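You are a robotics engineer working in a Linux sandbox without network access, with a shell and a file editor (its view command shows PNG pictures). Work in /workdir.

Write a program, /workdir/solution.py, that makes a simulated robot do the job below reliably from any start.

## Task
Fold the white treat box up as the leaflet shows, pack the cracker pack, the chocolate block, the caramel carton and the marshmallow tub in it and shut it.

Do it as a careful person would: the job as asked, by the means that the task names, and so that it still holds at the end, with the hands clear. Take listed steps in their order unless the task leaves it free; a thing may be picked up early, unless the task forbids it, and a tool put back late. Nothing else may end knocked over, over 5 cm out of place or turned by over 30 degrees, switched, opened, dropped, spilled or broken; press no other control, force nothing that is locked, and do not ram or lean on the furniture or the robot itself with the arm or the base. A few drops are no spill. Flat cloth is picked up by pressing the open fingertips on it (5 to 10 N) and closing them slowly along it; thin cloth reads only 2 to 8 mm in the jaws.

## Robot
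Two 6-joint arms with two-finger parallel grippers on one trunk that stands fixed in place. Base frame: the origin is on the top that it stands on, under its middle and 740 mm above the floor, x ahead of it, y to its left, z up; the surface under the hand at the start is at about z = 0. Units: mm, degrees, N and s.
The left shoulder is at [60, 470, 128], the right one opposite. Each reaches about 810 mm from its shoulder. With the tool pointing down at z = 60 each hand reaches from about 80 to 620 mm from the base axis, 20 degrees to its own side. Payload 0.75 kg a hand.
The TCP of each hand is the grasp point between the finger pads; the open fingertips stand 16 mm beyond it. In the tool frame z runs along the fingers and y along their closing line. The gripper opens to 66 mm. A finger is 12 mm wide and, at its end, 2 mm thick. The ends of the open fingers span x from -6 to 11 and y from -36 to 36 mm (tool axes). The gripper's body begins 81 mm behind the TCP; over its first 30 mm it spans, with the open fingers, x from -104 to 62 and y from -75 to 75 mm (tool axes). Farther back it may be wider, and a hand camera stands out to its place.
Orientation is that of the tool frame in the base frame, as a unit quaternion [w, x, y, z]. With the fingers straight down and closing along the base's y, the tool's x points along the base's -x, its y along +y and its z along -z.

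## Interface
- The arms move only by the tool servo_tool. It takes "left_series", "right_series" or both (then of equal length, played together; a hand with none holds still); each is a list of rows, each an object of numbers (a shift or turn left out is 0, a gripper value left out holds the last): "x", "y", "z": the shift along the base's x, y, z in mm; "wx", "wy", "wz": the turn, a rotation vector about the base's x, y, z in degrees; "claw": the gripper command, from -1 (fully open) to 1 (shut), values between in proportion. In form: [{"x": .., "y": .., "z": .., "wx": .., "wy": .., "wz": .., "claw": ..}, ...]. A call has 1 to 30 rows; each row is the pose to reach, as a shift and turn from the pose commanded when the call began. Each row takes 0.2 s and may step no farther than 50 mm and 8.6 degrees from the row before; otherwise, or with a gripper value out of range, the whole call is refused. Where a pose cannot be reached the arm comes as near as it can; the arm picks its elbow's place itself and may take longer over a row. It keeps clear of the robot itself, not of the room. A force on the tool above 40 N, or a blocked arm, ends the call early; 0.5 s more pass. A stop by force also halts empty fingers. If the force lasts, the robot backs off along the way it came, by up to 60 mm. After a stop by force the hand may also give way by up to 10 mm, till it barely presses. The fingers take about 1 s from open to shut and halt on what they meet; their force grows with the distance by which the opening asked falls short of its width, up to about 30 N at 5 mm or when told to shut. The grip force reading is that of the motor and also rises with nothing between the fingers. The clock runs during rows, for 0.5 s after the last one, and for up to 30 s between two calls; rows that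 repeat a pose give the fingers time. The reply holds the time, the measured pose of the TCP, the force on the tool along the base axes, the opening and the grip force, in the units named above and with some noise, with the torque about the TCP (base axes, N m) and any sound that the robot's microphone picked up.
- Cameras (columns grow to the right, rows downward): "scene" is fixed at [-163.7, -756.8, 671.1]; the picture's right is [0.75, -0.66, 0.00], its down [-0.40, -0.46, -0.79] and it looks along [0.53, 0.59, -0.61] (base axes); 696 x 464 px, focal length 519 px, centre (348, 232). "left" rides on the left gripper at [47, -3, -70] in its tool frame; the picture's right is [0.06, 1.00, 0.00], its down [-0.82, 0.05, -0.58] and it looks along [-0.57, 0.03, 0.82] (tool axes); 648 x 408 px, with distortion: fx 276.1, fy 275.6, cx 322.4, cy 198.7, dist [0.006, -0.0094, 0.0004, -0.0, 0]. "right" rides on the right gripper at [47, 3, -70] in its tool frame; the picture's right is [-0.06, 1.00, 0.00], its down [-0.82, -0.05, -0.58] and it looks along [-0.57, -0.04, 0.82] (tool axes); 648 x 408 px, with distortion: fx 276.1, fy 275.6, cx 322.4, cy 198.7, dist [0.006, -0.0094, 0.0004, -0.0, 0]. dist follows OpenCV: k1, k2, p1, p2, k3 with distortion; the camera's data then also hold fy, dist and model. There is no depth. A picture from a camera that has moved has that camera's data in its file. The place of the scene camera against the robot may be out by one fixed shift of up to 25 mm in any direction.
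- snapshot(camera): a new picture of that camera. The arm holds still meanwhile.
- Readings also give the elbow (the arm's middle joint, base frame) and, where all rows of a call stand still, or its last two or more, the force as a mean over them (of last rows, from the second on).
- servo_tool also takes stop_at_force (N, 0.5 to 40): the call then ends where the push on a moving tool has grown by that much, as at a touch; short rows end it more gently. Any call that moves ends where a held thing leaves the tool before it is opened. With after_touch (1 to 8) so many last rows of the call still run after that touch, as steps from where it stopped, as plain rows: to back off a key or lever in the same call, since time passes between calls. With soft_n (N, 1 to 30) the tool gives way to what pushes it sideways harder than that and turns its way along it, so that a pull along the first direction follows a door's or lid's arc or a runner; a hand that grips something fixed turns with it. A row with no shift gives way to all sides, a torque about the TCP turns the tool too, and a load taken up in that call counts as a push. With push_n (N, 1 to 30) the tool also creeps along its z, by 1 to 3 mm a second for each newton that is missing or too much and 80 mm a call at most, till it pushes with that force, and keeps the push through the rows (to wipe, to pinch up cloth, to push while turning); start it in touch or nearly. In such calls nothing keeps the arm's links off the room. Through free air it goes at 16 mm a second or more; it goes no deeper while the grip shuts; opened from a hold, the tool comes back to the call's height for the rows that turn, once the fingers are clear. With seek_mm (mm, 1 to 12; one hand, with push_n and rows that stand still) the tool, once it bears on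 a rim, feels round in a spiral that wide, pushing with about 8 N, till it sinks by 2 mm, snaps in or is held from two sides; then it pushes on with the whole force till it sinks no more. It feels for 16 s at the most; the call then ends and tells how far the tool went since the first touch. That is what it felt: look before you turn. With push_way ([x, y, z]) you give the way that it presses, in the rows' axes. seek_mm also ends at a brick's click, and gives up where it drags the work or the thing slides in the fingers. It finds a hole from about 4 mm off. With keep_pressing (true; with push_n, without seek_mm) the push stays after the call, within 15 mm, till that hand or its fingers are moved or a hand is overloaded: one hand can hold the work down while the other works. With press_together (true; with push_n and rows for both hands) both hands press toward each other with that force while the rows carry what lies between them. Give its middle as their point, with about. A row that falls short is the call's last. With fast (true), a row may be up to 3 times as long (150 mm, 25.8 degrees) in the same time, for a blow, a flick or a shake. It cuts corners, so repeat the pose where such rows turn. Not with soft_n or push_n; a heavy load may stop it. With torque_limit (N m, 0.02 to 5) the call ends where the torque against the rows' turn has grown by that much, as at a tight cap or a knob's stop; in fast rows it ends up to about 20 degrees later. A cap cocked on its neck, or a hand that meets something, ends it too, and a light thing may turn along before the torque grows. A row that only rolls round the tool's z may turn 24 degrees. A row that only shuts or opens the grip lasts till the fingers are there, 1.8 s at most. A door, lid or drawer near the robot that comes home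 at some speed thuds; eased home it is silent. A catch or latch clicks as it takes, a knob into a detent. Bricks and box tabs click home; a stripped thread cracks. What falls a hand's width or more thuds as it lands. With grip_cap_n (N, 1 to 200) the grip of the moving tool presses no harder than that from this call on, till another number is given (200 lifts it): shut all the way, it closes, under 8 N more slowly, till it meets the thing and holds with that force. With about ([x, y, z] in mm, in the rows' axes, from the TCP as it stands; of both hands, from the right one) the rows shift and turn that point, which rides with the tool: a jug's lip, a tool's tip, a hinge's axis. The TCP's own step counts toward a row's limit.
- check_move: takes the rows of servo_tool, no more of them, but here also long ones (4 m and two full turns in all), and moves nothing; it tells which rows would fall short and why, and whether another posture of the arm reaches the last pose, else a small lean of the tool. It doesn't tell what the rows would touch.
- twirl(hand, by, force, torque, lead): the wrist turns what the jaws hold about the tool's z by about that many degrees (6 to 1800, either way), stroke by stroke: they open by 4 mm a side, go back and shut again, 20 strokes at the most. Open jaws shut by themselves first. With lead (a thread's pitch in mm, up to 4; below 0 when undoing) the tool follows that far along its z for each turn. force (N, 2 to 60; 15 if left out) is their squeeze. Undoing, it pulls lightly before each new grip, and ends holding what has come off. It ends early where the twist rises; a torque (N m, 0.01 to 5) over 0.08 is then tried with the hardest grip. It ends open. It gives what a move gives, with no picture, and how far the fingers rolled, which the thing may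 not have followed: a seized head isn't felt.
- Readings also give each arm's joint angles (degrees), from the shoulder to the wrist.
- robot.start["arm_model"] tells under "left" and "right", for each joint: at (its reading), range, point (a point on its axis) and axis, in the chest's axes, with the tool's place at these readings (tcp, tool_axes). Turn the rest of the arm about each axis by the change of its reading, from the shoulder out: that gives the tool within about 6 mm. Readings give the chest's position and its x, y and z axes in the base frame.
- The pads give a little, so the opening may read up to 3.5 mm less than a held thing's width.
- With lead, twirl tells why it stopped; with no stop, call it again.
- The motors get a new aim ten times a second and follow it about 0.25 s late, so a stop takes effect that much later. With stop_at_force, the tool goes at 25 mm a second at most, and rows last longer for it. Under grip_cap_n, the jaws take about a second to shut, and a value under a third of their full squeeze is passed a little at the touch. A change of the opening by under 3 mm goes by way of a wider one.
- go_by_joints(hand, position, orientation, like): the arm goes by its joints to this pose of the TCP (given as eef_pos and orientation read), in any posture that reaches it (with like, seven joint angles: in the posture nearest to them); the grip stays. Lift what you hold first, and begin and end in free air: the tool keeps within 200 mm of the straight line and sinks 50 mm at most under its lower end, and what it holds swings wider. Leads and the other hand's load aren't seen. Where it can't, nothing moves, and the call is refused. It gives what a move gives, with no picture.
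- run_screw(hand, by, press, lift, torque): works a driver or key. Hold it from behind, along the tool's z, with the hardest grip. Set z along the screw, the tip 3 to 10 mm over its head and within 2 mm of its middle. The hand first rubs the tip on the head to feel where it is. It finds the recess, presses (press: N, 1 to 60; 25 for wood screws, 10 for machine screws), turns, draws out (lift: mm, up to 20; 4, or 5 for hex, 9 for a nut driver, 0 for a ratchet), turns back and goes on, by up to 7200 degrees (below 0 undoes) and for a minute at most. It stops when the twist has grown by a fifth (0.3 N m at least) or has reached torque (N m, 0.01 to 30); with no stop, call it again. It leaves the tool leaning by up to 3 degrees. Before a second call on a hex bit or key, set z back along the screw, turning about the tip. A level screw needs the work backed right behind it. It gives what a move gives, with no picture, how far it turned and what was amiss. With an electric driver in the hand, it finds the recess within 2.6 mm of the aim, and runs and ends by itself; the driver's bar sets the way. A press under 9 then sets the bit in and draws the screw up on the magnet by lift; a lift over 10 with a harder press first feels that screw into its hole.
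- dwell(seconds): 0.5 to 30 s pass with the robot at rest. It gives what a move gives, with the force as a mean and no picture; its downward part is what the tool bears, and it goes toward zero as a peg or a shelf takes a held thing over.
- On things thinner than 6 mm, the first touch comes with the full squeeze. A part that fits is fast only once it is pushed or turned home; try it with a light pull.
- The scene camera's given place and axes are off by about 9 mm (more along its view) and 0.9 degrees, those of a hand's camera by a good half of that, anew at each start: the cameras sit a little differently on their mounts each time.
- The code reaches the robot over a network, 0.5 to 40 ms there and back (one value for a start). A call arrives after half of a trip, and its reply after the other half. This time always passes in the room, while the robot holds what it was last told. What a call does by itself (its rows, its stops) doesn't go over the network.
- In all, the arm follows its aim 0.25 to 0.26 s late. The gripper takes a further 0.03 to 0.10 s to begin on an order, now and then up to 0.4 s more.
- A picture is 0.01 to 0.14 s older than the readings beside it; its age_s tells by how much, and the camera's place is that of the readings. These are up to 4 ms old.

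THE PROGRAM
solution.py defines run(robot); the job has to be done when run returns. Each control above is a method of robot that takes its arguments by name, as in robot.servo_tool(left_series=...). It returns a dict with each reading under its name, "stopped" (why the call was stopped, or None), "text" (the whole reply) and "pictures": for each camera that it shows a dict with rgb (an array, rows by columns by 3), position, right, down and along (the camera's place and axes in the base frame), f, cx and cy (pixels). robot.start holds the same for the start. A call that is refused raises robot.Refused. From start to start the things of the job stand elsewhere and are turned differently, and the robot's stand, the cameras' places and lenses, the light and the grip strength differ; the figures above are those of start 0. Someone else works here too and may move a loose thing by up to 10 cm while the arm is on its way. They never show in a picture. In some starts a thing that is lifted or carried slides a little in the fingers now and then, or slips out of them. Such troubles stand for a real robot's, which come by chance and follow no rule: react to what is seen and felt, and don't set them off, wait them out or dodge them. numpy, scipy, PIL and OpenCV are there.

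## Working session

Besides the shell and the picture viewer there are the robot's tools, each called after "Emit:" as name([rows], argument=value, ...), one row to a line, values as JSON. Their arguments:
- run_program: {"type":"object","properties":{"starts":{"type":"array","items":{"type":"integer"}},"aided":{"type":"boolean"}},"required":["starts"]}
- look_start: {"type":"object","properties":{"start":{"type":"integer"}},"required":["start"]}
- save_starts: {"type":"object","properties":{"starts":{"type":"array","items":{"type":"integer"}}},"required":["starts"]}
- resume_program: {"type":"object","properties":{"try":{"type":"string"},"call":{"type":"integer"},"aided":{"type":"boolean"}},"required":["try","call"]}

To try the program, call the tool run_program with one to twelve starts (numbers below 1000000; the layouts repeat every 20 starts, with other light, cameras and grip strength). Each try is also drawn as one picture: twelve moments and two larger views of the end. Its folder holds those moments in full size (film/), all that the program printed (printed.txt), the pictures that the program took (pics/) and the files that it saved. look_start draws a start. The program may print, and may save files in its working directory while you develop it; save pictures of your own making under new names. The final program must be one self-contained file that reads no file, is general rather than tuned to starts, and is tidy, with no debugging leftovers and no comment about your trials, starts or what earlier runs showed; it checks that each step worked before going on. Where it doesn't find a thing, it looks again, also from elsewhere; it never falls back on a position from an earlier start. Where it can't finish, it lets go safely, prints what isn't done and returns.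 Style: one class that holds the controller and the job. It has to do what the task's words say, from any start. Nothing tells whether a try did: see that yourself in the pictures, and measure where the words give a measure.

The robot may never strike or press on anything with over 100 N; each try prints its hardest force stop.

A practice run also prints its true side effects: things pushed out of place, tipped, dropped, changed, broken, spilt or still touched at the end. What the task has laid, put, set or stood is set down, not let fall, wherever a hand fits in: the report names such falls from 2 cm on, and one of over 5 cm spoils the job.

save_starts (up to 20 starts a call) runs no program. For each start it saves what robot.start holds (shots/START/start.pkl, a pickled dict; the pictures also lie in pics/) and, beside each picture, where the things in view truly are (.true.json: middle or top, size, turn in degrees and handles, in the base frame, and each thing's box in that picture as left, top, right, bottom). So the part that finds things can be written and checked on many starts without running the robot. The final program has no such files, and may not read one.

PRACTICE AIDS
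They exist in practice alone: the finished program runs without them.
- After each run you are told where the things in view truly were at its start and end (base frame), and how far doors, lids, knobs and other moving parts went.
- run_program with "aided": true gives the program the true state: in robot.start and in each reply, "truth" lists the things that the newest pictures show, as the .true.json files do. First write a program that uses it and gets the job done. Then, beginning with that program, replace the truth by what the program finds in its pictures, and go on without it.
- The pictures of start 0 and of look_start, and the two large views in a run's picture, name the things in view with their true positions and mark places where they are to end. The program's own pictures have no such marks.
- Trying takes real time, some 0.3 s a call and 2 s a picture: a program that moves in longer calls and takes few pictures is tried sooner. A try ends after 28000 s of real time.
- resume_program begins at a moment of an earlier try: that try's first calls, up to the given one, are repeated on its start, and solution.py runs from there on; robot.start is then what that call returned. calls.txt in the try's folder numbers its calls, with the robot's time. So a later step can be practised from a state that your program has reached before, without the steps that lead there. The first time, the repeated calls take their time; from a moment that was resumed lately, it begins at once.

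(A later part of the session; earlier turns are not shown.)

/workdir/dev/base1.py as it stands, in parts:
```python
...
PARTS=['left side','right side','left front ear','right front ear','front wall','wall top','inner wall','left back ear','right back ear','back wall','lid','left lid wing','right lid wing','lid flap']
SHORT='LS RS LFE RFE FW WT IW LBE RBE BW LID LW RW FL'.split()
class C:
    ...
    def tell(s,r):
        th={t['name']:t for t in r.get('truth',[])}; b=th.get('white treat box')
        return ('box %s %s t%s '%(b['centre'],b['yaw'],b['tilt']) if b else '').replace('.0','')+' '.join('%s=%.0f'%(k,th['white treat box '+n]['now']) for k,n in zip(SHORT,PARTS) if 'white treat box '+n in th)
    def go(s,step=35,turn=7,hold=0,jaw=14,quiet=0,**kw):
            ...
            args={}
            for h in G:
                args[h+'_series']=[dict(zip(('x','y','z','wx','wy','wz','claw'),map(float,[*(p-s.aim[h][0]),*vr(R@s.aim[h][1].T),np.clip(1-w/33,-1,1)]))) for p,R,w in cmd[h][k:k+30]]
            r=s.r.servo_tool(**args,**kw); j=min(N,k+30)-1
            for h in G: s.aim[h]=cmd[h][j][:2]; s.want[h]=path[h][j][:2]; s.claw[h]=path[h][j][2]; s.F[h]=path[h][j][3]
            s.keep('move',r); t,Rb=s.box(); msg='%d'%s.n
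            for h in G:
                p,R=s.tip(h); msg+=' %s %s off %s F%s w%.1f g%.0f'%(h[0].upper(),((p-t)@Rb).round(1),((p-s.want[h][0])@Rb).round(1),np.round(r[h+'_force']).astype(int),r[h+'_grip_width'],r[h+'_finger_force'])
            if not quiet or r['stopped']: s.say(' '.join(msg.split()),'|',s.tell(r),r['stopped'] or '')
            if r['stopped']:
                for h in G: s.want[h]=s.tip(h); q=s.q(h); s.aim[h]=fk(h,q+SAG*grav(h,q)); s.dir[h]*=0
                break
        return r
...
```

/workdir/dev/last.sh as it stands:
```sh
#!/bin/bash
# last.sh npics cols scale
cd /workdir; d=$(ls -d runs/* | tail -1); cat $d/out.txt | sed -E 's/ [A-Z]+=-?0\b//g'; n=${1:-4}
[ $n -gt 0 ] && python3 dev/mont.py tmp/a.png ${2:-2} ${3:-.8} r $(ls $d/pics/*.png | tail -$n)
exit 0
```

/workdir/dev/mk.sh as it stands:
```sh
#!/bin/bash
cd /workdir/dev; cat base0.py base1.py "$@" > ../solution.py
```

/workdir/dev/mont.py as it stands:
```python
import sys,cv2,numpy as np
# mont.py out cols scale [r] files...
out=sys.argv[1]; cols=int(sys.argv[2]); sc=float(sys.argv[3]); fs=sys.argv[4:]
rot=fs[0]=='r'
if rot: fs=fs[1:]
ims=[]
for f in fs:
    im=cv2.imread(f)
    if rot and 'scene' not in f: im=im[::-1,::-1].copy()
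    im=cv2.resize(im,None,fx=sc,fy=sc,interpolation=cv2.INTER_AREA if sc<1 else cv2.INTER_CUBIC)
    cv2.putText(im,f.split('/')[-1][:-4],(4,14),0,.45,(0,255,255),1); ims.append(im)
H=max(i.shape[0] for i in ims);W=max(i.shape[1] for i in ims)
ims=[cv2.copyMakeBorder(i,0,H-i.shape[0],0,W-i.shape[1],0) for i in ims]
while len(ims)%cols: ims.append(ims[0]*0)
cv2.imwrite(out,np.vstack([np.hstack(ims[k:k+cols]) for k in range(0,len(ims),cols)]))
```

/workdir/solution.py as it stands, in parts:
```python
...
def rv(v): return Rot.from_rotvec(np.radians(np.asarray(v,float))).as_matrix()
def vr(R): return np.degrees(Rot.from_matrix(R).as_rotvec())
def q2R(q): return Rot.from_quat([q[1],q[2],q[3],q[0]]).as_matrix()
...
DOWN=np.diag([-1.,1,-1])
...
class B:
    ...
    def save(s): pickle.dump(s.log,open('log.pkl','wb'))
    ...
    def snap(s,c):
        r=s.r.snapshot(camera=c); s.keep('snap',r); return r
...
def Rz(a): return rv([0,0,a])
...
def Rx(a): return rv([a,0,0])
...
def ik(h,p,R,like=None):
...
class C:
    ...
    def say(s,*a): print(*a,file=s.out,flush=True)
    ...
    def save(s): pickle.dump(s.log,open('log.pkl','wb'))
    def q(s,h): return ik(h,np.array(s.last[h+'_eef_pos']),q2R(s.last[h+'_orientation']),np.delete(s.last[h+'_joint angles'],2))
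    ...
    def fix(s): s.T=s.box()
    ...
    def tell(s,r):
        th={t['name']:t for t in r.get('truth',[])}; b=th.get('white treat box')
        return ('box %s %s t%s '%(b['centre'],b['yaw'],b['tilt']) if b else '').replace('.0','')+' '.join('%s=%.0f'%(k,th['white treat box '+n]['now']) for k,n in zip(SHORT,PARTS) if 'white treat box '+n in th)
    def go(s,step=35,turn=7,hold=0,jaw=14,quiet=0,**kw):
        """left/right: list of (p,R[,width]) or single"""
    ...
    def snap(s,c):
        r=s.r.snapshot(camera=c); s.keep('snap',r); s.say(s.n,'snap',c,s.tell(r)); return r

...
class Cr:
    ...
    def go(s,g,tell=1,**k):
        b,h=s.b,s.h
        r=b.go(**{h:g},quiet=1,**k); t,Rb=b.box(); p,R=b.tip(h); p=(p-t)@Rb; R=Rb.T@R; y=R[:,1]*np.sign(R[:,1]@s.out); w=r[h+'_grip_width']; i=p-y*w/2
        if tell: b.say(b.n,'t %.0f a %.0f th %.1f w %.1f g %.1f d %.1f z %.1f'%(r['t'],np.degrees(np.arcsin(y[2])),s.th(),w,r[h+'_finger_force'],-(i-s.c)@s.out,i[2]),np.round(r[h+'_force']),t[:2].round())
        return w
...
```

View /workdir/tmp/lay.png

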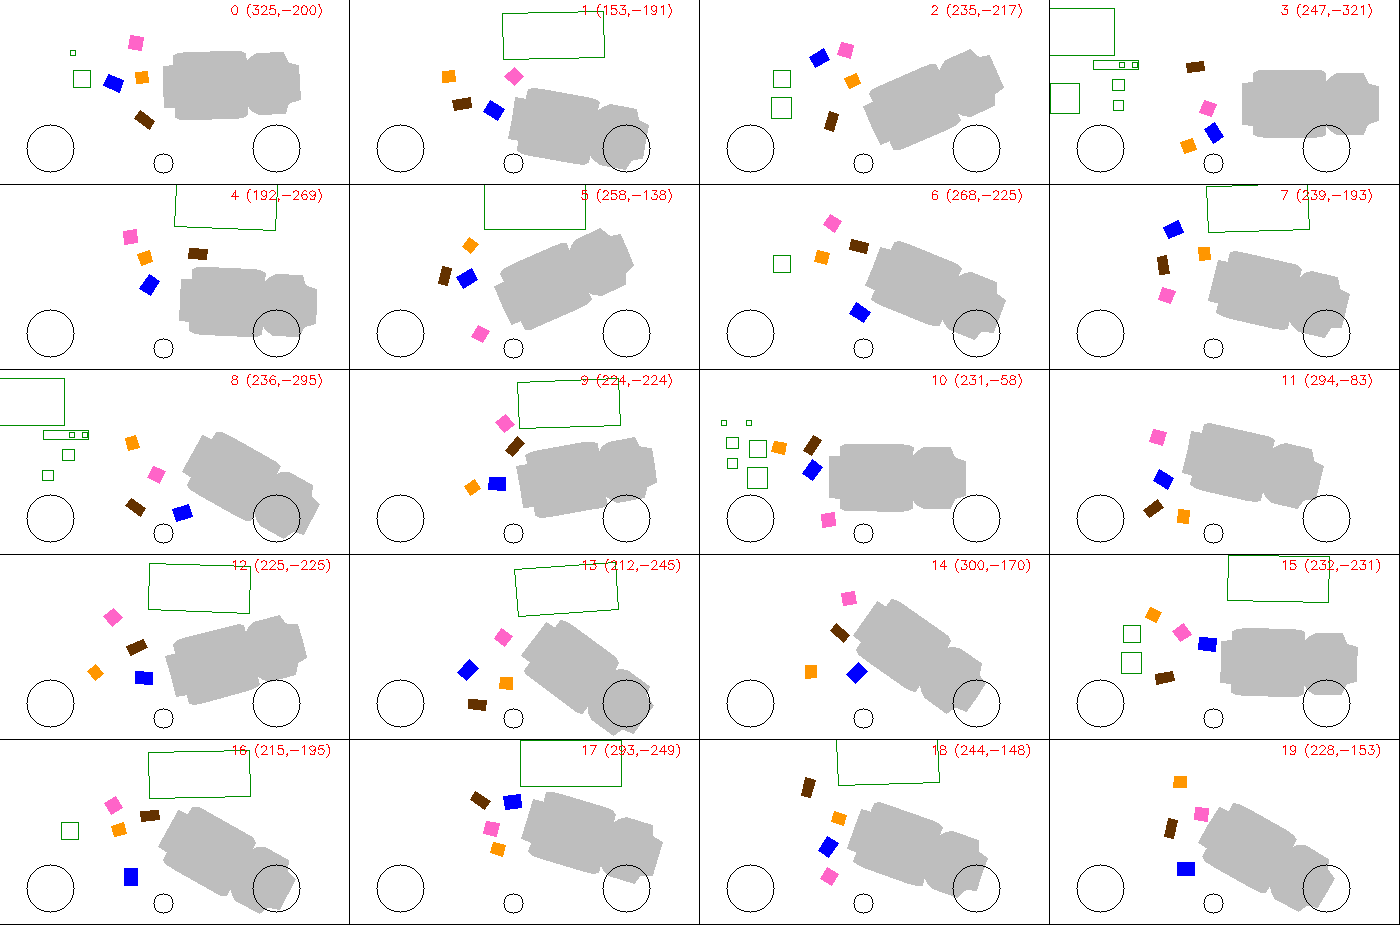

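```bash
cd /workdir/dev; cat > geo.py <<'E'
# rough hand model for offline clearance checks (tip frame)
import numpy as np
def boxpts(x0,x1,y0,y1,z0,z1,s=14):
    g=np.stack(np.meshgrid(*[np.linspace(a,b,int(abs(b-a)/s)+2) for a,b in ((x0,x1),(y0,y1),(z0,z1))],indexing='ij'),-1); m=np.ones(g.shape[:3],bool); m[1:-1,1:-1,1:-1]=0; return g[m]
BODY=np.vstack([boxpts(-32,32,-75,75,-115,-90),boxpts(32,62,-22,22,-125,-80),boxpts(-110,-32,-25,25,-160,-100),boxpts(-32,32,-35,35,-235,-115)])
def fingers(w):
    return np.array([[sx*(6+21*b/62),sy*(w/2+t*(2+20*b/62)),-b] for b in (0,10,20,30,45,62) for sx in (-1,0,1) for sy in (-1,1) for t in (0,1)])
E
cat > dry.py <<'E'
# kinematic dry run of solution.py: catches unreachable poses, refused rows, near collisions
import sys,pickle,json,glob,numpy as np,os
sys.path.insert(0,'/workdir'); sys.path.insert(0,'/workdir/dev'); os.chdir('/workdir/tmp')
import solution as S, base0 as K, geo
from scipy.spatial import cKDTree
class R:
    Refused=Exception
    def __init__(s,st):
        s.start=pickle.load(open(f'/workdir/shots/{st}/start.pkl','rb')); s.start['truth']=sum([json.load(open(f))['things'] for f in glob.glob(f'/workdir/shots/{st}/pics/*.true.json')],[]); s.n=0
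        if len(sys.argv)>2: s.start=[l for l in pickle.load(open(glob.glob(f'/workdir/runs/{sys.argv[2]}*/log.pkl')[0],'rb')) if l['n']<=int(sys.argv[3]) and 'left_eef_pos' in l][-1]; s.n=int(sys.argv[3])
        s.p={h:(np.array(s.start[h+'_eef_pos']),K.q2R(s.start[h+'_orientation'])) for h in K.SH}; s.q={h:np.delete(s.start[h+'_joint angles'],2) for h in K.SH}; s.cur=dict(s.start)
        if 'state' in s.start: s.p=dict(pickle.loads(s.start['state'])[0])
    def servo_tool(s,**k):
        s.n+=1; p0=dict(s.p); N=max(len(k.get(h+'_series',[])) for h in K.SH); m=dict(gap=99,z=99,xmax=0,pole=99,dq=0,q4=99)
        for i in range(N):
            for h in K.SH:
                if h+'_series' not in k: continue
                r=k[h+'_series'][i]; n=(p0[h][0]+[r[c] for c in 'xyz'],K.rv([r['w'+c] for c in 'xyz'])@p0[h][1])
                assert np.linalg.norm(n[0]-s.p[h][0])<50 and np.linalg.norm(K.vr(n[1]@s.p[h][1].T))<8.6,(s.n,i)
                s.p[h]=n; q=K.ik(h,*n,s.q[h]); m['dq']=max(m['dq'],abs(q-s.q[h]).max()); m['q4']=min(m['q4'],abs(q[4])); s.q[h]=q
                s.cur[h+'_joint angles']=np.insert(q,2,0); s.cur[h+'_eef_pos']=n[0]; s.cur[h+'_orientation']=K.Rot.from_matrix(n[1]).as_quat()[[3,0,1,2]]; s.cur[h+'_grip_width']=min(66,(1-r['claw'])*33+9)
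            B={h:(geo.BODY+[0,0,16])@s.p[h][1].T+s.p[h][0] for h in K.SH}; a=np.vstack(list(B.values()))
            m['gap']=min(m['gap'],cKDTree(B['left']).query(B['right'])[0].min()); m['z']=min(m['z'],a[:,2].min()); m['xmax']=max(m['xmax'],(a[:,0]-.7*a[:,2]).max()); m['pole']=min(m['pole'],np.hypot(a[:,0],a[:,1]).min()-45)
        bad={k:round(v) for k,v in m.items() if (v>dict(xmax=425,dq=22)[k] if k in('xmax','dq') else v<15)}
        if bad: print(s.n,bad)
        return dict(s.cur)
    def snapshot(s,camera): s.n+=1; return dict(s.cur)
    def dwell(s,seconds): s.n+=1; return dict(s.cur)
S.run(R(int(sys.argv[1]))); print('dry ok')
E
cat > ops.py <<'E'
RR=Rz(90)@DOWN; RL=Rz(-90)@DOWN; Z=A(0,0,1)
sind=lambda a:np.sin(np.radians(a)); cosd=lambda a:np.cos(np.radians(a))
class J(C):
    def q_(s,h,g,**k): return s.go(**{h:g},quiet=k.pop('quiet',1),**k)
    def note(s,tag): s.say(s.n,tag,s.tell(s.log[-1]),s.last.get('sound') or '')
    def hold(s,h,x,y,R,N=25):
        W=s.W; s.fix(); s.q_(h,[W(x,y,120,R,66),W(x,y,15,R)]); s.q_(h,[W(x,y,5,R),W(x,y,5,R,66,(0,0,-N))],step=6)
    def up(s,h,z=120):
        p,R=s.want[h]; s.q_(h,[(p,R,None,A(0,0,0)),(A(p[0],p[1],z),R)])
    def drag(s,h,x,y,R,goal,yaw=0):
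        s.hold(h,x,y,R,12); s.T=(A(*goal,0),Rz(yaw)); s.q_(h,s.W(x,y,5,R,66,(0,0,-12)),step=10,turn=3); s.up(h); s.snap(h); s.fix()
    def pinch(s,h,c,out,L,R0,N=26,push=9,amax=45):
        c=A(*c,3); out=A(*out,0); ax=np.cross(out,Z); W=s.W; s.fix()
        def at(a,w,d,F=0,cl=None,z=0,P=0):
            R=rv(ax*a); return W(*(c-out*d+R@out*w/2+Z*z),R@R0,cl,-Z*F-out*P)
        w0=L+8; a0=-np.degrees(2.6/w0); d=(66+w0)/2-L-.5
        s.q_(h,[at(a0,66,d,0,66,80),at(a0,66,d,0,66,15)]); s.snap(h); s.q_(h,[at(a0,66,d),at(a0,66,d,6)],step=6)
        s.q_(h,at(a0,66,d,6,w0),hold=2); s.q_(h,[at(a0,66,d,N),at(a0,66,d,N,P=push)])
        w=s.q_(h,at(a0,66,d,N,w0-11,P=push),jaw=99,hold=2)[h+'_grip_width']; d-=(66-w)/2
        for a in (15,30,amax):
            r=s.q_(h,[at(u,w,d,N,P=push) for u in np.linspace(a-12,a,5)],hold=-1); s.note('pinch a%d w%.1f g%.0f'%(a,r[h+'_grip_width'],r[h+'_finger_force']))
        s.q_(h,[at(30,w,d,N/2),at(15,w,d,N/2)]); s.q_(h,[at(15,w,d,0,66,z=3),at(0,66,d,z=60)])
    def scoop(s,h,c,out,L,R0,r,end,tilt=-25,F=8,mid=30):
        """outer fingertip runs in under the raised edge, then round the crease"""
        c=A(*c,1.5); out=A(*out,0); ax=np.cross(out,Z); W=s.W; s.fix()
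        def at(u,z,a,f=Z*0):
            R=rv(ax*a); return W(*(c+out*u+Z*z-R@out*33),R@R0,66,f)
        s.q_(h,[at(L+8,60,tilt),at(L+8,14,tilt)]); P=[at(L+8,3,tilt),at(L-8,3,tilt)]
        for th in np.arange(mid,end+1,5.): P.append(at(r*cosd(th),r*sind(th),tilt,F*(Z*cosd(th)-out*sind(th))))
        s.q_(h,P,step=5,hold=-1); s.note('scoop'); s.q_(h,[at(r*cosd(end)+15,r+10,tilt),at(30,L+30,tilt/2)],step=10); s.note('rest')
    def ear(s,h,sx,sy,R,lean=15,end=150,r=34):
        W=s.W; s.fix(); c=A(sx*(91.5+40*sind(lean)),sy*93.3,0)
        def at(th,o,z=24): return W(*(c+r*A(-sx*sind(th),sy*cosd(th),0)+o*A(sx*cosd(th),sy*sind(th),0)+Z*(z+r*sind(th)*sind(lean))),R,3)
        s.q_(h,[at(0,25,90),at(0,25)]); s.snap(h); s.q_(h,[at(t,11) for t in range(0,end+1,10)],step=8); s.note('ear')
        s.q_(h,[at(end-30,11,30),at(end-50,11,90)]); s.note('rest')
E
cat > e9.py <<'E'
def run(robot):
    b=J(robot); W=b.W
    try:
        HL=Rx(-30)@RL; HR=Rx(30)@RR
        b.go(left=W(0,250,150,HL,66),right=W(0,-20,150,RR,66),quiet=1)
        b.drag('right',0,-20,RR,(245,-55))
        b.q_('right',W(80,-65,100,RR)); b.hold('left',0,80,HL)
        for sx in (1,-1):
            b.pinch('right',(sx*91.5,-70),(sx,0),47.8,RR); b.scoop('right',(sx*91.5,-70),(sx,0),47.8,RR,32,135)
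        b.up('left'); b.q_('left',W(0,160,120,RL,3)); b.hold('right',0,-80,HR,15)
        for sx in (1,-1): b.ear('left',sx,1,Rx(-10)@RL)
        b.snap('scene'); b.snap('right')
    finally: b.save()
E
./mk.sh ops.py e9.py; python3 dry.py 10
```

```text
9 {'z': 15}
17 {'gap': 3}
18 {'gap': 3, 'z': 3}
19 {'gap': 3}
31 {'gap': 6}
32 {'gap': 2}
33 {'gap': 3, 'z': 12}
34 {'gap': 2}
36 {'pole': -21}
37 {'pole': -21}
dry ok
```

```bash
cd /workdir/dev; sed -i "s/np.hypot(a\[:,0\],a\[:,1\]).min()-45/np.hypot(a[:,0]+.3*a[:,2],a[:,1]).min()-30/" dry.py; sed -i "s/b.hold('left',0,80,HL)/b.hold('left',0,115,HL)/; s/(245,-55)/(250,-55)/" e9.py; sed -i 's/amax=45/amax=43/' ops.py; ./mk.sh ops.py e9.py; python3 dry.py 10
```

```text
18 {'z': 6}
dry ok
```

Emit:
run_program(starts=[10], aided=true)

```text
start 10: the program ran to its end; ended at 108 s after 53 calls; force stops 0; side effects: treat box is still touched; picture: runs/019_start10/film.png
truly, at the start (base frame, mm): white treat box middle [231.0, -58.0, 2.0], turned 179.0 degrees; cracker pack middle [262.0, 212.0, 15.0], turned -36.0 degrees; white treat box inside top [231.0, -59.0, 3.0], turned 179.0 degrees; chocolate block middle [365.0, 211.0, 10.0], turned -32.0 degrees; caramel carton middle [356.0, 350.0, 15.0], turned -102.0 degrees; marshmallow tub middle [55.0, 145.0, 18.0], turned 95.0 degrees; white treat box lid flap middle [228.0, -405.0, 2.0], turned to 0.0 degrees (shut 90.0, open 0.0); white treat box left lid wing middle [335.0, -298.0, 2.0], turned to 0.0 degrees (shut 90.0, open 0.0); coconut collar middle [350.0, 440.0, 15.0], turned -90.0 degrees; top shoot middle [460.0, 477.0, 29.0], turned -90.0 degrees; large trunk ring middle [375.0, 545.0, 8.0], turned -90.0 degrees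; white treat box lid middle [229.0, -294.0, 2.0], turned to 0.0 degrees (shut 90.0, open 0.0); small coconut middle [460.0, 529.0, 21.0], turned -90.0 degrees; medium trunk ring middle [290.0, 545.0, 8.0], turned -90.0 degrees; palm crown middle [230.0, 440.0, 13.0], turned -90.0 degrees; small coconut middle [460.0, 581.0, 21.0], turned -90.0 degrees
truly, at the end (base frame, mm): white treat box middle [246.0, -57.0, 1.0], turned 178.0 degrees; cracker pack middle [262.0, 212.0, 15.0], turned -36.0 degrees; white treat box inside top [246.0, -59.0, 3.0], turned 178.0 degrees; chocolate block middle [365.0, 211.0, 10.0], turned -32.0 degrees; caramel carton middle [356.0, 350.0, 15.0], turned -102.0 degrees; marshmallow tub middle [55.0, 145.0, 18.0], turned 95.0 degrees; white treat box back wall middle [242.0, -178.0, 2.0], turned to 0.3 degrees (shut 90.0, open 0.0); white treat box right front ear middle [137.0, 69.0, 13.0], turned to -1.5 degrees (shut 90.0, open 0.0); white treat box left back ear middle [353.0, -181.0, 14.0], turned to 0.2 degrees (shut 90.0, open 0.0); white treat box right back ear middle [130.0, -173.0, 14.0], turned to 0.2 degrees (shut 90.0, open 0.0); white treat box front wall middle [250.0, 64.0, 2.0], turned to 0.1 degrees (shut 90.0, open 0.0); white treat box wall top middle [251.0, 91.0, 2.0], turned to 1.1 degrees (shut 90.0, open 0.0); white treat box left side middle [358.0, -61.0, 14.0], turned to 31.6 degrees (shut 90.0, open 0.0); white treat box right side middle [133.0, -53.0, 14.0], turned to 30.4 degrees (shut 90.0, open 0.0); white treat box lid middle [238.0, -293.0, 2.0], turned to -0.3 degrees (shut 90.0, open 0.0); white treat box inner wall middle [251.0, 118.0, 2.0], turned to -0.0 degrees (shut 90.0, open 0.0)
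truly, parts that move: white treat box lid flap turns from 90 (shut) to 0 (open) degrees: 0 at the start, 0 to 0 on the way, 0 at the end; white treat box left lid wing turns from 90 (shut) to 0 (open) degrees: 0 at the start, 0 to 0 on the way, 0 at the end; white treat box lid turns from 90 (shut) to 0 (open) degrees: 0 at the start, -0.3 to 0 on the way, -0.3 at the end; white treat box inner wall turns from 90 (shut) to 0 (open) degrees: 0 at the start, 0 to 0 on the way, -0 at the end; white treat box back wall turns from 90 (shut) to 0 (open) degrees: -0 at the start, -0.1 to 0.3 on the way, 0.3 at the end; white treat box wall top turns from 90 (shut) to 0 (open) degrees: -0 at the start, -0 to 2.1 on the way, 1.1 at the end; white treat box left side turns from 90 (shut) to 0 (open) degrees: 0 at the start, 0 to 65.4 on the way, 31.6 at the end; white treat box right side turns from 90 (shut) to 0 (open) degrees: 0 at the start, 0 to 80.8 on the way, 30.4 at the end
```

```bash
cd /workdir; dev/last.sh 2 2 .9 | grep -v -e snap 
```

```text
16 pinch a15 w49.7 g13 box [241, -53, 1] 179 t0 LS=19 WT=1 
17 pinch a30 w41.7 g0 box [241, -54, 1] 179 t0 LS=8 WT=1 
18 pinch a43 w40.8 g0 box [241, -54, 1] 179 t0 LS=8 WT=1 
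23 scoop box [226, -57, 2] 174 t0 LS=65 LFE=1 RFE=1 WT=1 
24 rest box [226, -57, 2] 174 t0 LS=32 LFE=1 RFE=1 WT=2 
31 pinch a15 w50.7 g14 box [226, -57, 1] 174 t0 LS=32 RS=19 LFE=1 RFE=1 WT=2 
32 pinch a30 w49.3 g11 box [226, -57, 1] 174 t0 LS=32 RS=36 LFE=1 RFE=1 WT=2 
33 pinch a43 w46.0 g4 box [226, -57, 1] 174 t0 LS=32 RS=47 LFE=1 RFE=1 WT=2 
38 scoop box [240, -58, 2] 178 t0 LS=32 RS=76 LFE=1 WT=2 
39 rest box [243, -58, 2] 179 t0 LS=32 RS=40 LFE=1 WT=2 
46 ear box [243, -56, 2] 179 t0 LS=32 RS=40 LFE=-2 WT=1 
47 rest box [243, -56, 2] 179 t0 LS=32 RS=40 LFE=-2 WT=1 
50 ear box [246, -57, 1] 178 t0 LS=32 RS=30 RFE=-2 WT=1 
51 rest box [246, -57, 1] 178 t0 LS=32 RS=30 RFE=-2 WT=1 
```

View /workdir/tmp/a.png

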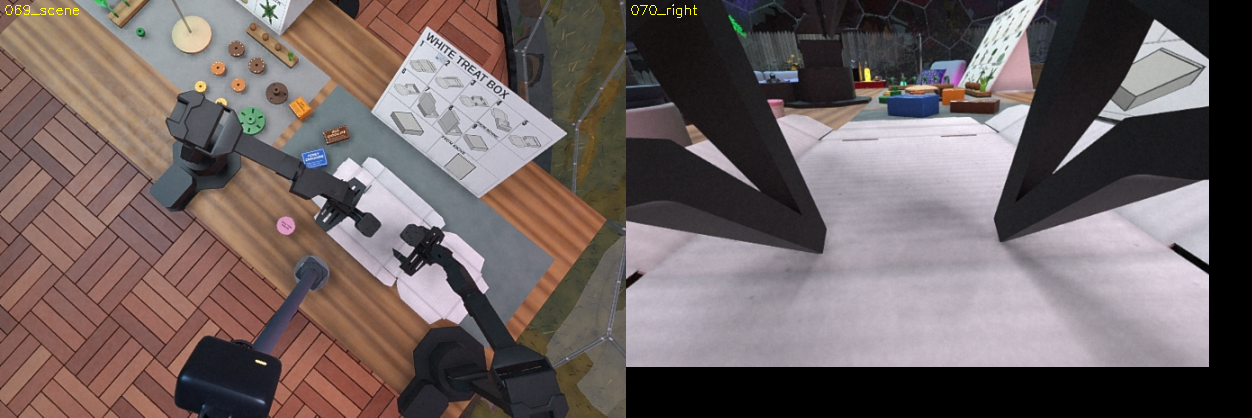

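```bash
cd /workdir/dev; cat >> ops.py <<'E'
    def crease(s,c,out,R0):
        c=A(*c,3); out=A(*out,0); ax=np.cross(out,Z)
        def at(a,w,d,F=0,cl=None,z=0,P=0):
            R=rv(ax*a); return s.W(*(c-out*d+R@out*w/2+Z*z),R@R0,cl,-Z*F-out*P)
        return at
    def stroke(s,h,c,out,L,R0,N=26,P=6,amax=42,name=''):
        at=s.crease(c,out,R0); s.fix(); w0=L+6; a0=-np.degrees(2.8/w0); d=(66+w0)/2-L+.5; log=[]
        s.q_(h,[at(a0,66,d,0,66,60),at(a0,66,d,0,66,15)]); s.snap(h); s.q_(h,[at(a0,66,d),at(a0,66,d,5)],step=6)
        s.q_(h,at(a0,66,d,5,w0),hold=2); d-=(66-w0)/2; w=w0; a=a0+1.2; s.q_(h,at(a,w,d,N,P=P))
        for u,cl in ((a,w0-9),(7,None),(7,0),(18,None),(30,None),(amax,None),(amax,None)):
            r=s.q_(h,[at(v,w,d,N,cl,P=P) for v in np.linspace(a,u,5)[1:]],jaw=99,hold=-1); a=u; n=r[h+'_grip_width']; d-=(w-n)/2*cosd(a); w=n
            log.append('%.0f:%.0f w%.0f g%.0f'%(a,s.th['white treat box '+name]['now'] if 'white treat box '+name in s.th else 0,w,r[h+'_finger_force']))
            if w<1: break
        a=0 if w<20 else a-25
        s.q_(h,[at(a,w,d,6)],turn=4); s.q_(h,[at(a,w,d,0,66,z=(66-w)/2*sind(a)+1)],hold=2); s.q_(h,at(0,w,d,z=60)); s.say(' | '.join(log)); s.note('rest'); return w
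    def over(s,h,c,out,L,R0,d=44,end=176,N=20,r=27):
        at=s.crease(c,out,R0); s.fix()
        s.q_(h,[at(0,66,d,0,66,60),at(0,66,d,0,66,15)]); s.q_(h,[at(0,66,d),at(0,66,d,N),at(12,66,d,N),at(22,66,d,N)],step=6,turn=4,hold=-1); P=[]
        for th in np.linspace(80,end,17):
            v=A(r*cosd(th)+1.5*sind(th)+d,r*sind(th)-1.5*cosd(th)-1.5); w=np.hypot(*v); P.append(at(np.degrees(np.arctan2(v[1],v[0])),w,d,N,w-4*sind(th)))
        s.q_(h,P[:8],hold=-1); s.note('over'); s.q_(h,P[8:],hold=2); s.note('over')
        s.q_(h,[at(15,w,d,0,z=3),at(15,w,d-12,0,z=25),at(0,w,d-25,0,z=60)],step=8); s.note('rest')
E
cat > e9.py <<'E'
def run(robot):
    b=J(robot); W=b.W
    try:
        HL=Rx(-30)@RL; HR=Rx(30)@RR
        b.go(left=W(0,280,150,HL,66),right=W(0,-20,150,RR,66),quiet=1)
        b.drag('right',0,-20,RR,(260,-55))
        for name,c,o,L,R in (('left side',(91.5,0),(1,0),47.8,RR),('right side',(-91.5,0),(-1,0),47.8,RR),('left lid wing',(87.6,-230),(1,0),38.5,RR),('right lid wing',(-87.6,-215),(-1,0),38.5,RR),('lid flap',(40,-327),(0,-1),41.2,DOWN)):
            b.say('#',name)
            for k in range(4):
                if 1<b.stroke('right',c,o,L,R,name=name,N=26 if L>45 else 22)<8: break
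            if L<45: b.over('right',c,o,L,R)
    finally: b.save()
E
python3 - <<'E'
s=open('/workdir/dev/base1.py').read()
s=s.replace("s.tell(r),r['stopped'] or '')","s.tell(r),(r['stopped'] or '')[:88].replace('the force on the tool passed its limit',''))")
s=s.replace("""' '.join('%s=%.0f'%(k,th['white treat box '+n]['now']) for k,n in zip(SHORT,PARTS) if 'white treat box '+n in th)""","""s.changed(th)
    def changed(s,th):
        old=s.__dict__.setdefault('told',{}); new={k:th['white treat box '+n]['now'] for k,n in zip(SHORT,PARTS) if 'white treat box '+n in th}; new={k:v for k,v in new.items() if abs(v-old.get(k,0))>2}; old.update(new)
        return ' '.join('%s=%.0f'%kv for kv in new.items())""")
open('/workdir/dev/base1.py','w').write(s)
E
./mk.sh ops.py e9.py; python3 dry.py 10 | tail -5
```

```text
297 {'z': 13}
298 {'z': 13}
312 {'z': 13}
313 {'z': 13}
dry ok
```

Emit:
run_program(starts=[10], aided=true)

```text
start 10: the program ran to its end; ended at 500 s after 253 calls; force stops 3, the hardest at 40 N; side effects: none; picture: runs/020_start10/film.png
truly, at the start (base frame, mm): white treat box middle [231.0, -58.0, 2.0], turned 179.0 degrees; cracker pack middle [262.0, 212.0, 15.0], turned -36.0 degrees; white treat box inside top [231.0, -59.0, 3.0], turned 179.0 degrees; chocolate block middle [365.0, 211.0, 10.0], turned -32.0 degrees; caramel carton middle [356.0, 350.0, 15.0], turned -102.0 degrees; marshmallow tub middle [55.0, 145.0, 18.0], turned 95.0 degrees; white treat box lid flap middle [228.0, -405.0, 2.0], turned to 0.0 degrees (shut 90.0, open 0.0); white treat box left lid wing middle [335.0, -298.0, 2.0], turned to 0.0 degrees (shut 90.0, open 0.0); coconut collar middle [350.0, 440.0, 15.0], turned -90.0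 degrees; top shoot middle [460.0, 477.0, 29.0], turned -90.0 degrees; large trunk ring middle [375.0, 545.0, 8.0], turned -90.0 degrees; white treat box lid middle [229.0, -294.0, 2.0], turned to 0.0 degrees (shut 90.0, open 0.0); small coconut middle [460.0, 529.0, 21.0], turned -90.0 degrees; medium trunk ring middle [290.0, 545.0, 8.0], turned -90.0 degrees; palm crown middle [230.0, 440.0, 13.0], turned -90.0 degrees; small coconut middle [460.0, 581.0, 21.0], turned -90.0 degrees
truly, at the end (base frame, mm): white treat box middle [313.0, -14.0, 2.0], turned -164.0 degrees; cracker pack middle [260.0, 222.0, 15.0], turned -34.0 degrees; white treat box inside top [313.0, -15.0, 3.0], turned -164.0 degrees; chocolate block middle [366.0, 219.0, 10.0], turned -24.0 degrees; caramel carton middle [356.0, 350.0, 15.0], turned -102.0 degrees; marshmallow tub middle [55.0, 145.0, 18.0], turned 95.0 degrees; white treat box lid flap middle [401.0, -327.0, 21.0], turned to 95.4 degrees (shut 90.0, open 0.0); white treat box lid middle [376.0, -241.0, 2.0], turned to -0.0 degrees (shut 90.0, open 0.0); white treat box left lid wing middle [479.0, -216.0, 2.0], turned to 0.5 degrees (shut 90.0, open 0.0); white treat box right lid wing middle [295.0, -267.0, 20.0], turned to 93.2 degrees (shut 90.0, open 0.0); white treat box inner wall middle [266.0, 155.0, 2.0], turned to 0.0 degrees (shut 90.0, open 0.0); white treat box wall top middle [273.0, 129.0, 2.0], turned to 0.1 degrees (shut 90.0, open 0.0); white treat box front wall middle [280.0, 103.0, 2.0], turned to -0.0 degrees (shut 90.0, open 0.0); white treat box back wall middle [345.0, -130.0, 2.0], turned to 0.0 degrees (shut 90.0, open 0.0); white treat box left back ear middle [456.0, -98.0, 4.0], turned to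 0.2 degrees (shut 90.0, open 0.0); white treat box right front ear middle [170.0, 73.0, 8.0], turned to 0.4 degrees (shut 90.0, open 0.0)
truly, parts that move: white treat box lid flap turns from 90 (shut) to 0 (open) degrees: 0 at the start, 0 to 172 on the way, 95.4 at the end; white treat box left lid wing turns from 90 (shut) to 0 (open) degrees: 0 at the start, 0 to 11.8 on the way, 0.5 at the end; white treat box lid turns from 90 (shut) to 0 (open) degrees: 0 at the start, 0 to 0.5 on the way, -0 at the end; white treat box back wall turns from 90 (shut) to 0 (open) degrees: -0 at the start, -0.6 to 2.4 on the way, 0 at the end; white treat box inner wall turns from 90 (shut) to 0 (open) degrees: 0 at the start, -0.1 to 0 on the way, 0 at the end; white treat box left side turns from 90 (shut) to 0 (open) degrees: 0 at the start, 0 to 12.1 on the way, 4.3 at the end; white treat box right side turns from 90 (shut) to 0 (open) degrees: 0 at the start, 0 to 45.4 on the way, 15.5 at the end; white treat box wall top turns from 90 (shut) to 0 (open) degrees: -0 at the start, -0 to 0.1 on the way, 0.1 at the end
```

```bash
cd /workdir; dev/last.sh 0 | grep -v -e snap 
```

```text
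# left side
-2:0 w52 g18 | 7:10 w52 g18 | 7:0 w0 g18
17 rest box [267, -44, 2] 178 t0  
26 R [95.3 -1.2 3. ] off [-15. 3.1 -0. ] F[2 3 0] w0.0 g0 | box [268, -41, 2] 179 t0  stopped in row 3 (right hand):  at 40 N (the readi
-2:0 w53 g21 | 7:10 w52 g20 | 7:0 w0 g18
28 rest box [257, -45, 2] 179 t0  
-2:0 w55 g25 | 7:11 w55 g25 | 7:11 w54 g24 | 18:2 w0 g18
40 rest box [299, -38, 2] 176 t0  
-2:2 w54 g24 | 7:12 w54 g23 | 7:12 w54 g22 | 18:1 w0 g19
52 rest box [334, -34, 2] 175 t0 LS=4 
# right side
-2:1 w53 g22 | 7:11 w53 g20 | 7:11 w53 g25 | 18:0 w0 g20
64 rest box [321, -33, 2] 176 t0  
-2:0 w55 g25 | 7:10 w50 g13 | 7:10 w45 g25 | 18:0 w0 g17
76 rest box [315, -32, 2] 177 t0  
89 R [-103.1 0.5 8.7] off [ 7.1 -4.4 -0.8] F[ -6 -11 2] w0.0 g13 | box [314, -37, 2] 176 t0 RS=16 stopped in row 5 (right hand): the held thing left the tool; the commanded pose is now t
-2:1 w55 g25 | 7:10 w52 g18 | 7:10 w45 g25 | 18:21 w45 g25 | 30:33 w45 g25 | 42:45 w45 g25 | 42:45 w45 g24
91 rest box [323, -35, 2] 176 t0  
99 R [-114.9 0.1 5.4] off [-0.8 -0.4 -0.7] F[-1 0 2] w44.8 g0 | box [325, -36, 2] 176 t0 RS=24 stopped in row 1 (right hand):  at 40 N (the readi
100 R [-117.8 0.7 8.8] off [-3. 0.3 -1.1] F[ 4 12 2] w50.1 g0 | box [327, -35, 2] 176 t0 RS=19 stopped in row 4 (right hand):  at 40 N (the readi
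-2:17 w54 g25 | 7:29 w51 g15 | 7:24 w45 g0 | 18:19 w50 g0 | 30:8 w0 g20
104 rest box [317, -30, 2] 180 t0 RS=15 
# left lid wing
-2:1 w45 g23 | 7:11 w42 g14 | 7:0 w0 g18
115 rest box [321, -28, 2] -180 t0  
-2:1 w44 g23 | 7:12 w40 g12 | 7:0 w0 g19
126 rest box [328, -28, 2] -177 t0  
-2:1 w45 g24 | 7:11 w41 g15 | 7:0 w0 g18
137 rest box [332, -27, 2] -176 t0  
-2:1 w45 g23 | 7:12 w41 g15 | 7:0 w0 g19
148 rest box [339, -25, 2] -174 t0  
151 over box [340, -25, 2] -174 t0  
152 over box [340, -25, 2] -174 t0  
153 rest box [340, -25, 2] -174 t0  
# right lid wing
-2:2 w44 g21 | 7:12 w43 g20 | 7:11 w36 g25 | 18:22 w36 g25 | 30:34 w36 g25 | 42:46 w36 g25 | 42:46 w36 g25
168 rest box [344, -24, 2] -172 t0 RW=16 
-2:17 w43 g18 | 7:28 w41 g14 | 7:28 w36 g25 | 18:39 w35 g25 | 30:51 w35 g25 | 42:64 w34 g25 | 42:64 w34 g25
183 rest box [346, -23, 2] -172 t0 RW=33 
-2:33 w36 g1 | 7:44 w35 g0 | 7:93 w2 g26 | 18:102 w2 g25 | 30:112 w2 g26 | 42:122 w2 g25 | 42:123 w2 g25
198 rest box [336, -25, 2] -171 t0 RW=67 
201 over box [335, -25, 2] -171 t0 RW=127 
202 over box [335, -25, 2] -171 t0 RW=172 
203 rest box [340, -24, 2] -170 t0 RW=93 
# lid flap
216 R [ 36.8 -331.4 8.9] off [-3.2 7.9 0.6] F[-9 -6 1] w0.0 g16 | box [337, -29, 2] -169 t0 FL=16 stopped in row 6 (right hand): the held thing left the tool; the commanded pose is now t
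-2:1 w44 g14 | 7:11 w44 g13 | 7:11 w36 g25 | 18:21 w36 g25 | 30:33 w36 g25 | 42:45 w36 g25 | 42:46 w36 g25
218 rest box [335, -19, 2] -169 t0  
-2:17 w46 g19 | 7:28 w45 g17 | 7:28 w35 g25 | 18:39 w35 g24 | 30:51 w35 g25 | 42:63 w34 g26 | 42:63 w34 g25
233 rest box [331, -17, 2] -168 t0 FL=32 
-2:33 w39 g4 | 7:45 w38 g0 | 7:96 w2 g25 | 18:105 w2 g25 | 30:114 w2 g25 | 42:125 w2 g25 | 42:125 w2 g25
248 rest box [314, -18, 2] -165 t0 FL=68 
251 over box [315, -18, 2] -165 t0 FL=129 
252 over box [315, -18, 2] -165 t0 FL=172 
253 rest box [313, -14, 2] -164 t0 FL=95 
```

```bash
cd /workdir/dev; cat >> ops.py <<'E'
    def ang(s,name): return s.th.get('white treat box '+name,{'now':0})['now']
    def stroke(s,h,c,out,L,R0,N=26,P=7,amax=42,name='',short=6):
        at=s.crease(c,out,R0); s.fix(); s.q_(h,at(0,66,10,0,66,60)); s.snap(h); s.fix(); th0=s.ang(name)
        def chord(th): return A(L*cosd(th)+1.5*sind(th)+d,L*sind(th)-1.5*cosd(th)-1.5)
        flat=th0<4; w0=57 if flat else 60; d=w0-L*cosd(th0); log=[]
        def tell(r): log.append('%.0f w%.1f g%.0f'%(s.ang(name),r[h+'_grip_width'],r[h+'_finger_force']))
        if flat:
            s.q_(h,[at(-5,66,d+5,z=15)]); s.q_(h,[at(-5,66,d+5,z=2.7),at(-5,66,d+5,3,z=2.7)],step=6)
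            s.q_(h,at(-5,59,d+4,3,59,z=2.2),hold=1); s.q_(h,at(-5,59,d+4,N,z=2.2)); d+=2
            tell(s.q_(h,[at(a,w0,d,N,np.interp(a,[-5,-1.5],[58,w0-short-1]),z=max(0,-w0*sind(a)-3),P=np.interp(a,[-5,-2],[0,P])) for a in np.linspace(-5,0,11)],hold=-1)); a0=-3.5
        else:
            a0=-1.5; s.q_(h,[at(a0,66,d,z=15)]); s.q_(h,[at(a0,66,d),at(a0,66,d,N)],step=6); tell(s.q_(h,at(a0,w0,d,N,w0-short,P=P),jaw=4,hold=1))
        hh=chord(th0)@[-sind(a0),cosd(a0)]; path=[]
        for th in np.arange(th0+4,131,3):
            v=chord(th); n=np.hypot(*v); a=np.degrees(np.arctan2(v[1],v[0])-np.arcsin(min(hh/n,.8)))
            if a>amax and th-amax<36: break
            a=min(a,amax); path.append((a,v@[cosd(a),sind(a)]-2*flat))
        for part in np.array_split(path,2): tell(s.q_(h,[at(a,w,d,N,w-short,P=P) for a,w in part],hold=-1))
        a,w=path[-1]; w=s.last[h+'_grip_width']
        s.q_(h,[at(a-12,w,d,12),at(5,66,d,5,66)],jaw=8); s.q_(h,[at(5,66,d),at(0,66,10,z=60)]); s.note(' | '.join(log))
E
cat > e9.py <<'E'
def run(robot):
    b=J(robot); W=b.W
    try:
        HL=Rx(-30)@RL; HR=Rx(30)@RR
        b.go(left=W(0,280,150,HL,66),right=W(0,-20,150,RR,66),quiet=1)
        b.drag('right',0,-20,RR,(270,-55))
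        for name,c,o,L,R in (('left side',(91.5,0),(1,0),47.8,RR),('right side',(-91.5,0),(-1,0),47.8,RR),('left lid wing',(87.6,-230),(1,0),38.5,RR),('right lid wing',(-87.6,-215),(-1,0),38.5,RR),('lid flap',(40,-327),(0,-1),41.2,DOWN)):
            b.say('#',name)
            for k in range(4):
                b.stroke('right',c,o,L,R,name=name,N=26 if L>45 else 24)
                if b.ang(name)>58: break
            if L<45: b.over('right',c,o,L,R)
    finally: b.save()
E
./mk.sh ops.py e9.py; python3 dry.py 10 | tail -2
```

```text
48 {'z': 7}
dry ok
```

Emit:
run_program(starts=[10], aided=true)

```text
start 10: the program ran to its end; ended at 364 s after 198 calls; force stops 7, the hardest at 47 N; side effects: none; picture: runs/021_start10/film.png
truly, at the start (base frame, mm): white treat box middle [231.0, -58.0, 2.0], turned 179.0 degrees; cracker pack middle [262.0, 212.0, 15.0], turned -36.0 degrees; white treat box inside top [231.0, -59.0, 3.0], turned 179.0 degrees; chocolate block middle [365.0, 211.0, 10.0], turned -32.0 degrees; caramel carton middle [356.0, 350.0, 15.0], turned -102.0 degrees; marshmallow tub middle [55.0, 145.0, 18.0], turned 95.0 degrees; white treat box lid flap middle [228.0, -405.0, 2.0], turned to 0.0 degrees (shut 90.0, open 0.0); white treat box left lid wing middle [335.0, -298.0, 2.0], turned to 0.0 degrees (shut 90.0, open 0.0); coconut collar middle [350.0, 440.0, 15.0], turned -90.0 degrees; top shoot middle [460.0, 477.0, 29.0], turned -90.0 degrees; large trunk ring middle [375.0, 545.0, 8.0], turned -90.0 degrees; white treat box lid middle [229.0, -294.0, 2.0], turned to 0.0 degrees (shut 90.0, open 0.0); small coconut middle [460.0, 529.0, 21.0], turned -90.0 degrees; medium trunk ring middle [290.0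, 545.0, 8.0], turned -90.0 degrees; palm crown middle [230.0, 440.0, 13.0], turned -90.0 degrees; small coconut middle [460.0, 581.0, 21.0], turned -90.0 degrees
truly, at the end (base frame, mm): white treat box middle [284.0, -21.0, 2.0], turned -177.0 degrees; cracker pack middle [261.0, 217.0, 15.0], turned -35.0 degrees; white treat box inside top [284.0, -23.0, 3.0], turned -177.0 degrees; chocolate block middle [365.0, 211.0, 10.0], turned -32.0 degrees; caramel carton middle [356.0, 350.0, 15.0], turned -102.0 degrees; marshmallow tub middle [55.0, 145.0, 18.0], turned 95.0 degrees; white treat box lid flap middle [298.0, -347.0, 21.0], turned to 95.3 degrees (shut 90.0, open 0.0); white treat box lid middle [294.0, -257.0, 2.0], turned to 0.0 degrees (shut 90.0, open 0.0); white treat box left lid wing middle [400.0, -256.0, 5.0], turned to 12.0 degrees (shut 90.0, open 0.0); white treat box right lid wing middle [209.0, -264.0, 20.0], turned to 94.7 degrees (shut 90.0, open 0.0); white treat box inner wall middle [276.0, 154.0, 2.0], turned to -0.0 degrees (shut 90.0, open 0.0); white treat box wall top middle [277.0, 127.0, 2.0], turned to -0.0 degrees (shut 90.0, open 0.0); white treat box front wall middle [278.0, 100.0, 2.0], turned to 0.0 degrees (shut 90.0, open 0.0); white treat box left back ear middle [388.0, -137.0, 24.0], turned to -0.7 degrees (shut 90.0, open 0.0); white treat box back wall middle [289.0, -142.0, 2.0], turned to -0.0 degrees (shut 90.0, open 0.0); white treat box right front ear middle [163.0, 96.0, 2.0], turned to 0.1 degrees (shut 90.0, open 0.0)
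truly, parts that move: white treat box lid flap turns from 90 (shut) to 0 (open) degrees: 0 at the start, 0 to 172 on the way, 95.3 at the end; white treat box left lid wing turns from 90 (shut) to 0 (open) degrees: 0 at the start, 0 to 30.7 on the way, 12 at the end; white treat box lid turns from 90 (shut) to 0 (open) degrees: 0 at the start, 0 to 0.5 on the way, 0 at the end; white treat box back wall turns from 90 (shut) to 0 (open) degrees: -0 at the start, -0.6 to 0.2 on the way, -0 at the end; white treat box inner wall turns from 90 (shut) to 0 (open) degrees: 0 at the start, 0 to 0 on the way, -0 at the end; white treat box left side turns from 90 (shut) to 0 (open) degrees: 0 at the start, 0 to 137.3 on the way, 71.6 at the end; white treat box right side turns from 90 (shut) to 0 (open) degrees: 0 at the start, 0 to 2.8 on the way, 0.9 at the end; white treat box wall top turns from 90 (shut) to 0 (open) degrees: -0 at the start, -0 to -0 on the way, -0 at the end
```

```bash
cd /workdir; dev/last.sh 0 | grep -v -e snap 
```

```text
# left side
15 R [106.9 -1.9 18.3] off [ 2.1 -2.9 -1.5] F[ 0 -4 3] w45.4 g0 | box [252, -50, 2] 179 t0 LS=18 stopped in row 8 (right hand): the held thing left the tool; the commanded pose is now t
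17 3 w53.6 g10 | 25 w52.5 g6 | 18 w45.4 g0 box [251, -50, 2] 179 t0  
26 18 w58.9 g12 | 47 w55.0 g9 | 74 w47.3 g9 box [246, -52, 2] 179 t0 LS=34 
35 42 w54.3 g2 | 91 w40.2 g0 | 137 w14.3 g6 box [246, -54, 2] 179 t0 LS=72 
# right side
42 R [-114.1 -0.5 0.9] off [-3.7 -0.1 -2.1] F[ 0 -1 0] w56.3 g0 | box [247, -54, 2] 179 t0  stopped in row 8 (right hand):  at 40 N (the readi
46 1 w56.3 g0 | 1 w50.8 g0 | 1 w42.9 g0 box [250, -54, 2] 179 t0  
53 R [-115.6 -1.2 1.8] off [-4.6 -0.5 -1.2] F[0 2 1] w59.0 g0 | box [252, -53, 2] 178 t0  stopped in row 11 (right hand):  at 40 N (the read
57 1 w59.0 g0 | 1 w50.5 g0 | 1 w45.3 g0 box [256, -53, 2] 178 t0  
64 R [-114.4 -0.6 1.7] off [-2.4 -0.7 -1.3] F[-2 -1 4] w50.8 g0 | box [260, -54, 2] 178 t0 RS=3 stopped in row 11 (right hand):  at 41 N (the read
68 3 w50.8 g0 | 1 w50.2 g0 | 1 w45.7 g0 box [261, -54, 2] 178 t0  
75 R [-115. -1.1 1.8] off [-2.2 -0.2 -1.2] F[1 5 2] w62.0 g0 | box [265, -54, 2] 177 t0  stopped in row 11 (right hand):  at 43 N (the read
79 1 w62.0 g0 | 2 w47.9 g0 | 2 w45.5 g0 box [267, -54, 2] 177 t0  
# left lid wing
90 4 w52.4 g6 | 1 w50.3 g0 | 1 w39.8 g0 box [265, -54, 2] 177 t0  
101 4 w52.4 g6 | 1 w45.3 g0 | 1 w39.6 g0 box [263, -54, 2] 177 t0  
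112 3 w51.8 g4 | 1 w49.7 g0 | 1 w40.2 g0 box [262, -54, 2] 176 t0  
121 R [ 97.9 -230.9 17.2] off [ 3.7 -3.1 -1.5] F[0 0 2] w39.8 g0 | box [259, -54, 2] 175 t0 LW=22 stopped in row 11 (right hand): the held thing left the tool; the commanded pose is now 
123 5 w52.9 g7 | 31 w51.0 g6 | 22 w39.8 g0 box [253, -53, 2] 175 t0  
126 over box [254, -53, 2] 175 t0 LW=12 
127 over box [254, -53, 2] 175 t0  
128 rest box [253, -54, 2] 174 t0  
# right lid wing
135 R [ -99.8 -215.3 1.3] off [-4.8 -0.2 -1.7] F[1 1 4] w62.3 g0 | box [253, -54, 2] 174 t0  stopped in row 3 (right hand):  at 46 N (the readi
139 0 w62.3 g0 | 2 w49.4 g0 | 2 w40.6 g0 box [260, -54, 2] 175 t0  
150 5 w55.1 g11 | 32 w53.0 g8 | 14 w40.2 g0 box [270, -52, 2] 176 t0 RW=14 
157 R [-100.8 -217.7 17.9] off [-13.7 -1.4 8.5] F[ 0 -1 8] w30.7 g15 | box [275, -48, 2] 179 t0 RW=66 stopped in row 13 (right hand):  at 40 N (the read
158 R [-103.7 -219.4 17.5] off [ 8.6 -4.1 11.6] F[-6 -5 0] w40.1 g0 | box [276, -48, 2] 179 t0 RW=36 stopped in row 5 (right hand):  at 47 N (the readi
159 15 w61.0 g17 | 72 w47.2 g8 | 66 w30.7 g15 box [281, -45, 2] 179 t0  
168 44 w54.6 g1 | 91 w39.2 g0 | 150 w14.6 g0 box [282, -44, 2] 179 t0 RW=79 
171 over box [281, -45, 2] 179 t0 RW=128 
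172 over box [281, -45, 2] 179 t0 RW=172 
173 rest box [287, -42, 2] -178 t0 RW=95 
# lid flap
184 3 w53.4 g9 | 29 w51.7 g4 | 55 w44.6 g5 box [284, -32, 2] -178 t0 FL=26 
193 26 w56.7 g6 | 84 w41.2 g0 | 145 w12.3 g0 box [284, -29, 2] -178 t0 FL=78 
196 over box [284, -29, 2] -178 t0 FL=133 
197 over box [284, -29, 2] -178 t0 FL=172 
198 rest box [284, -21, 2] -177 t0 FL=95 
```

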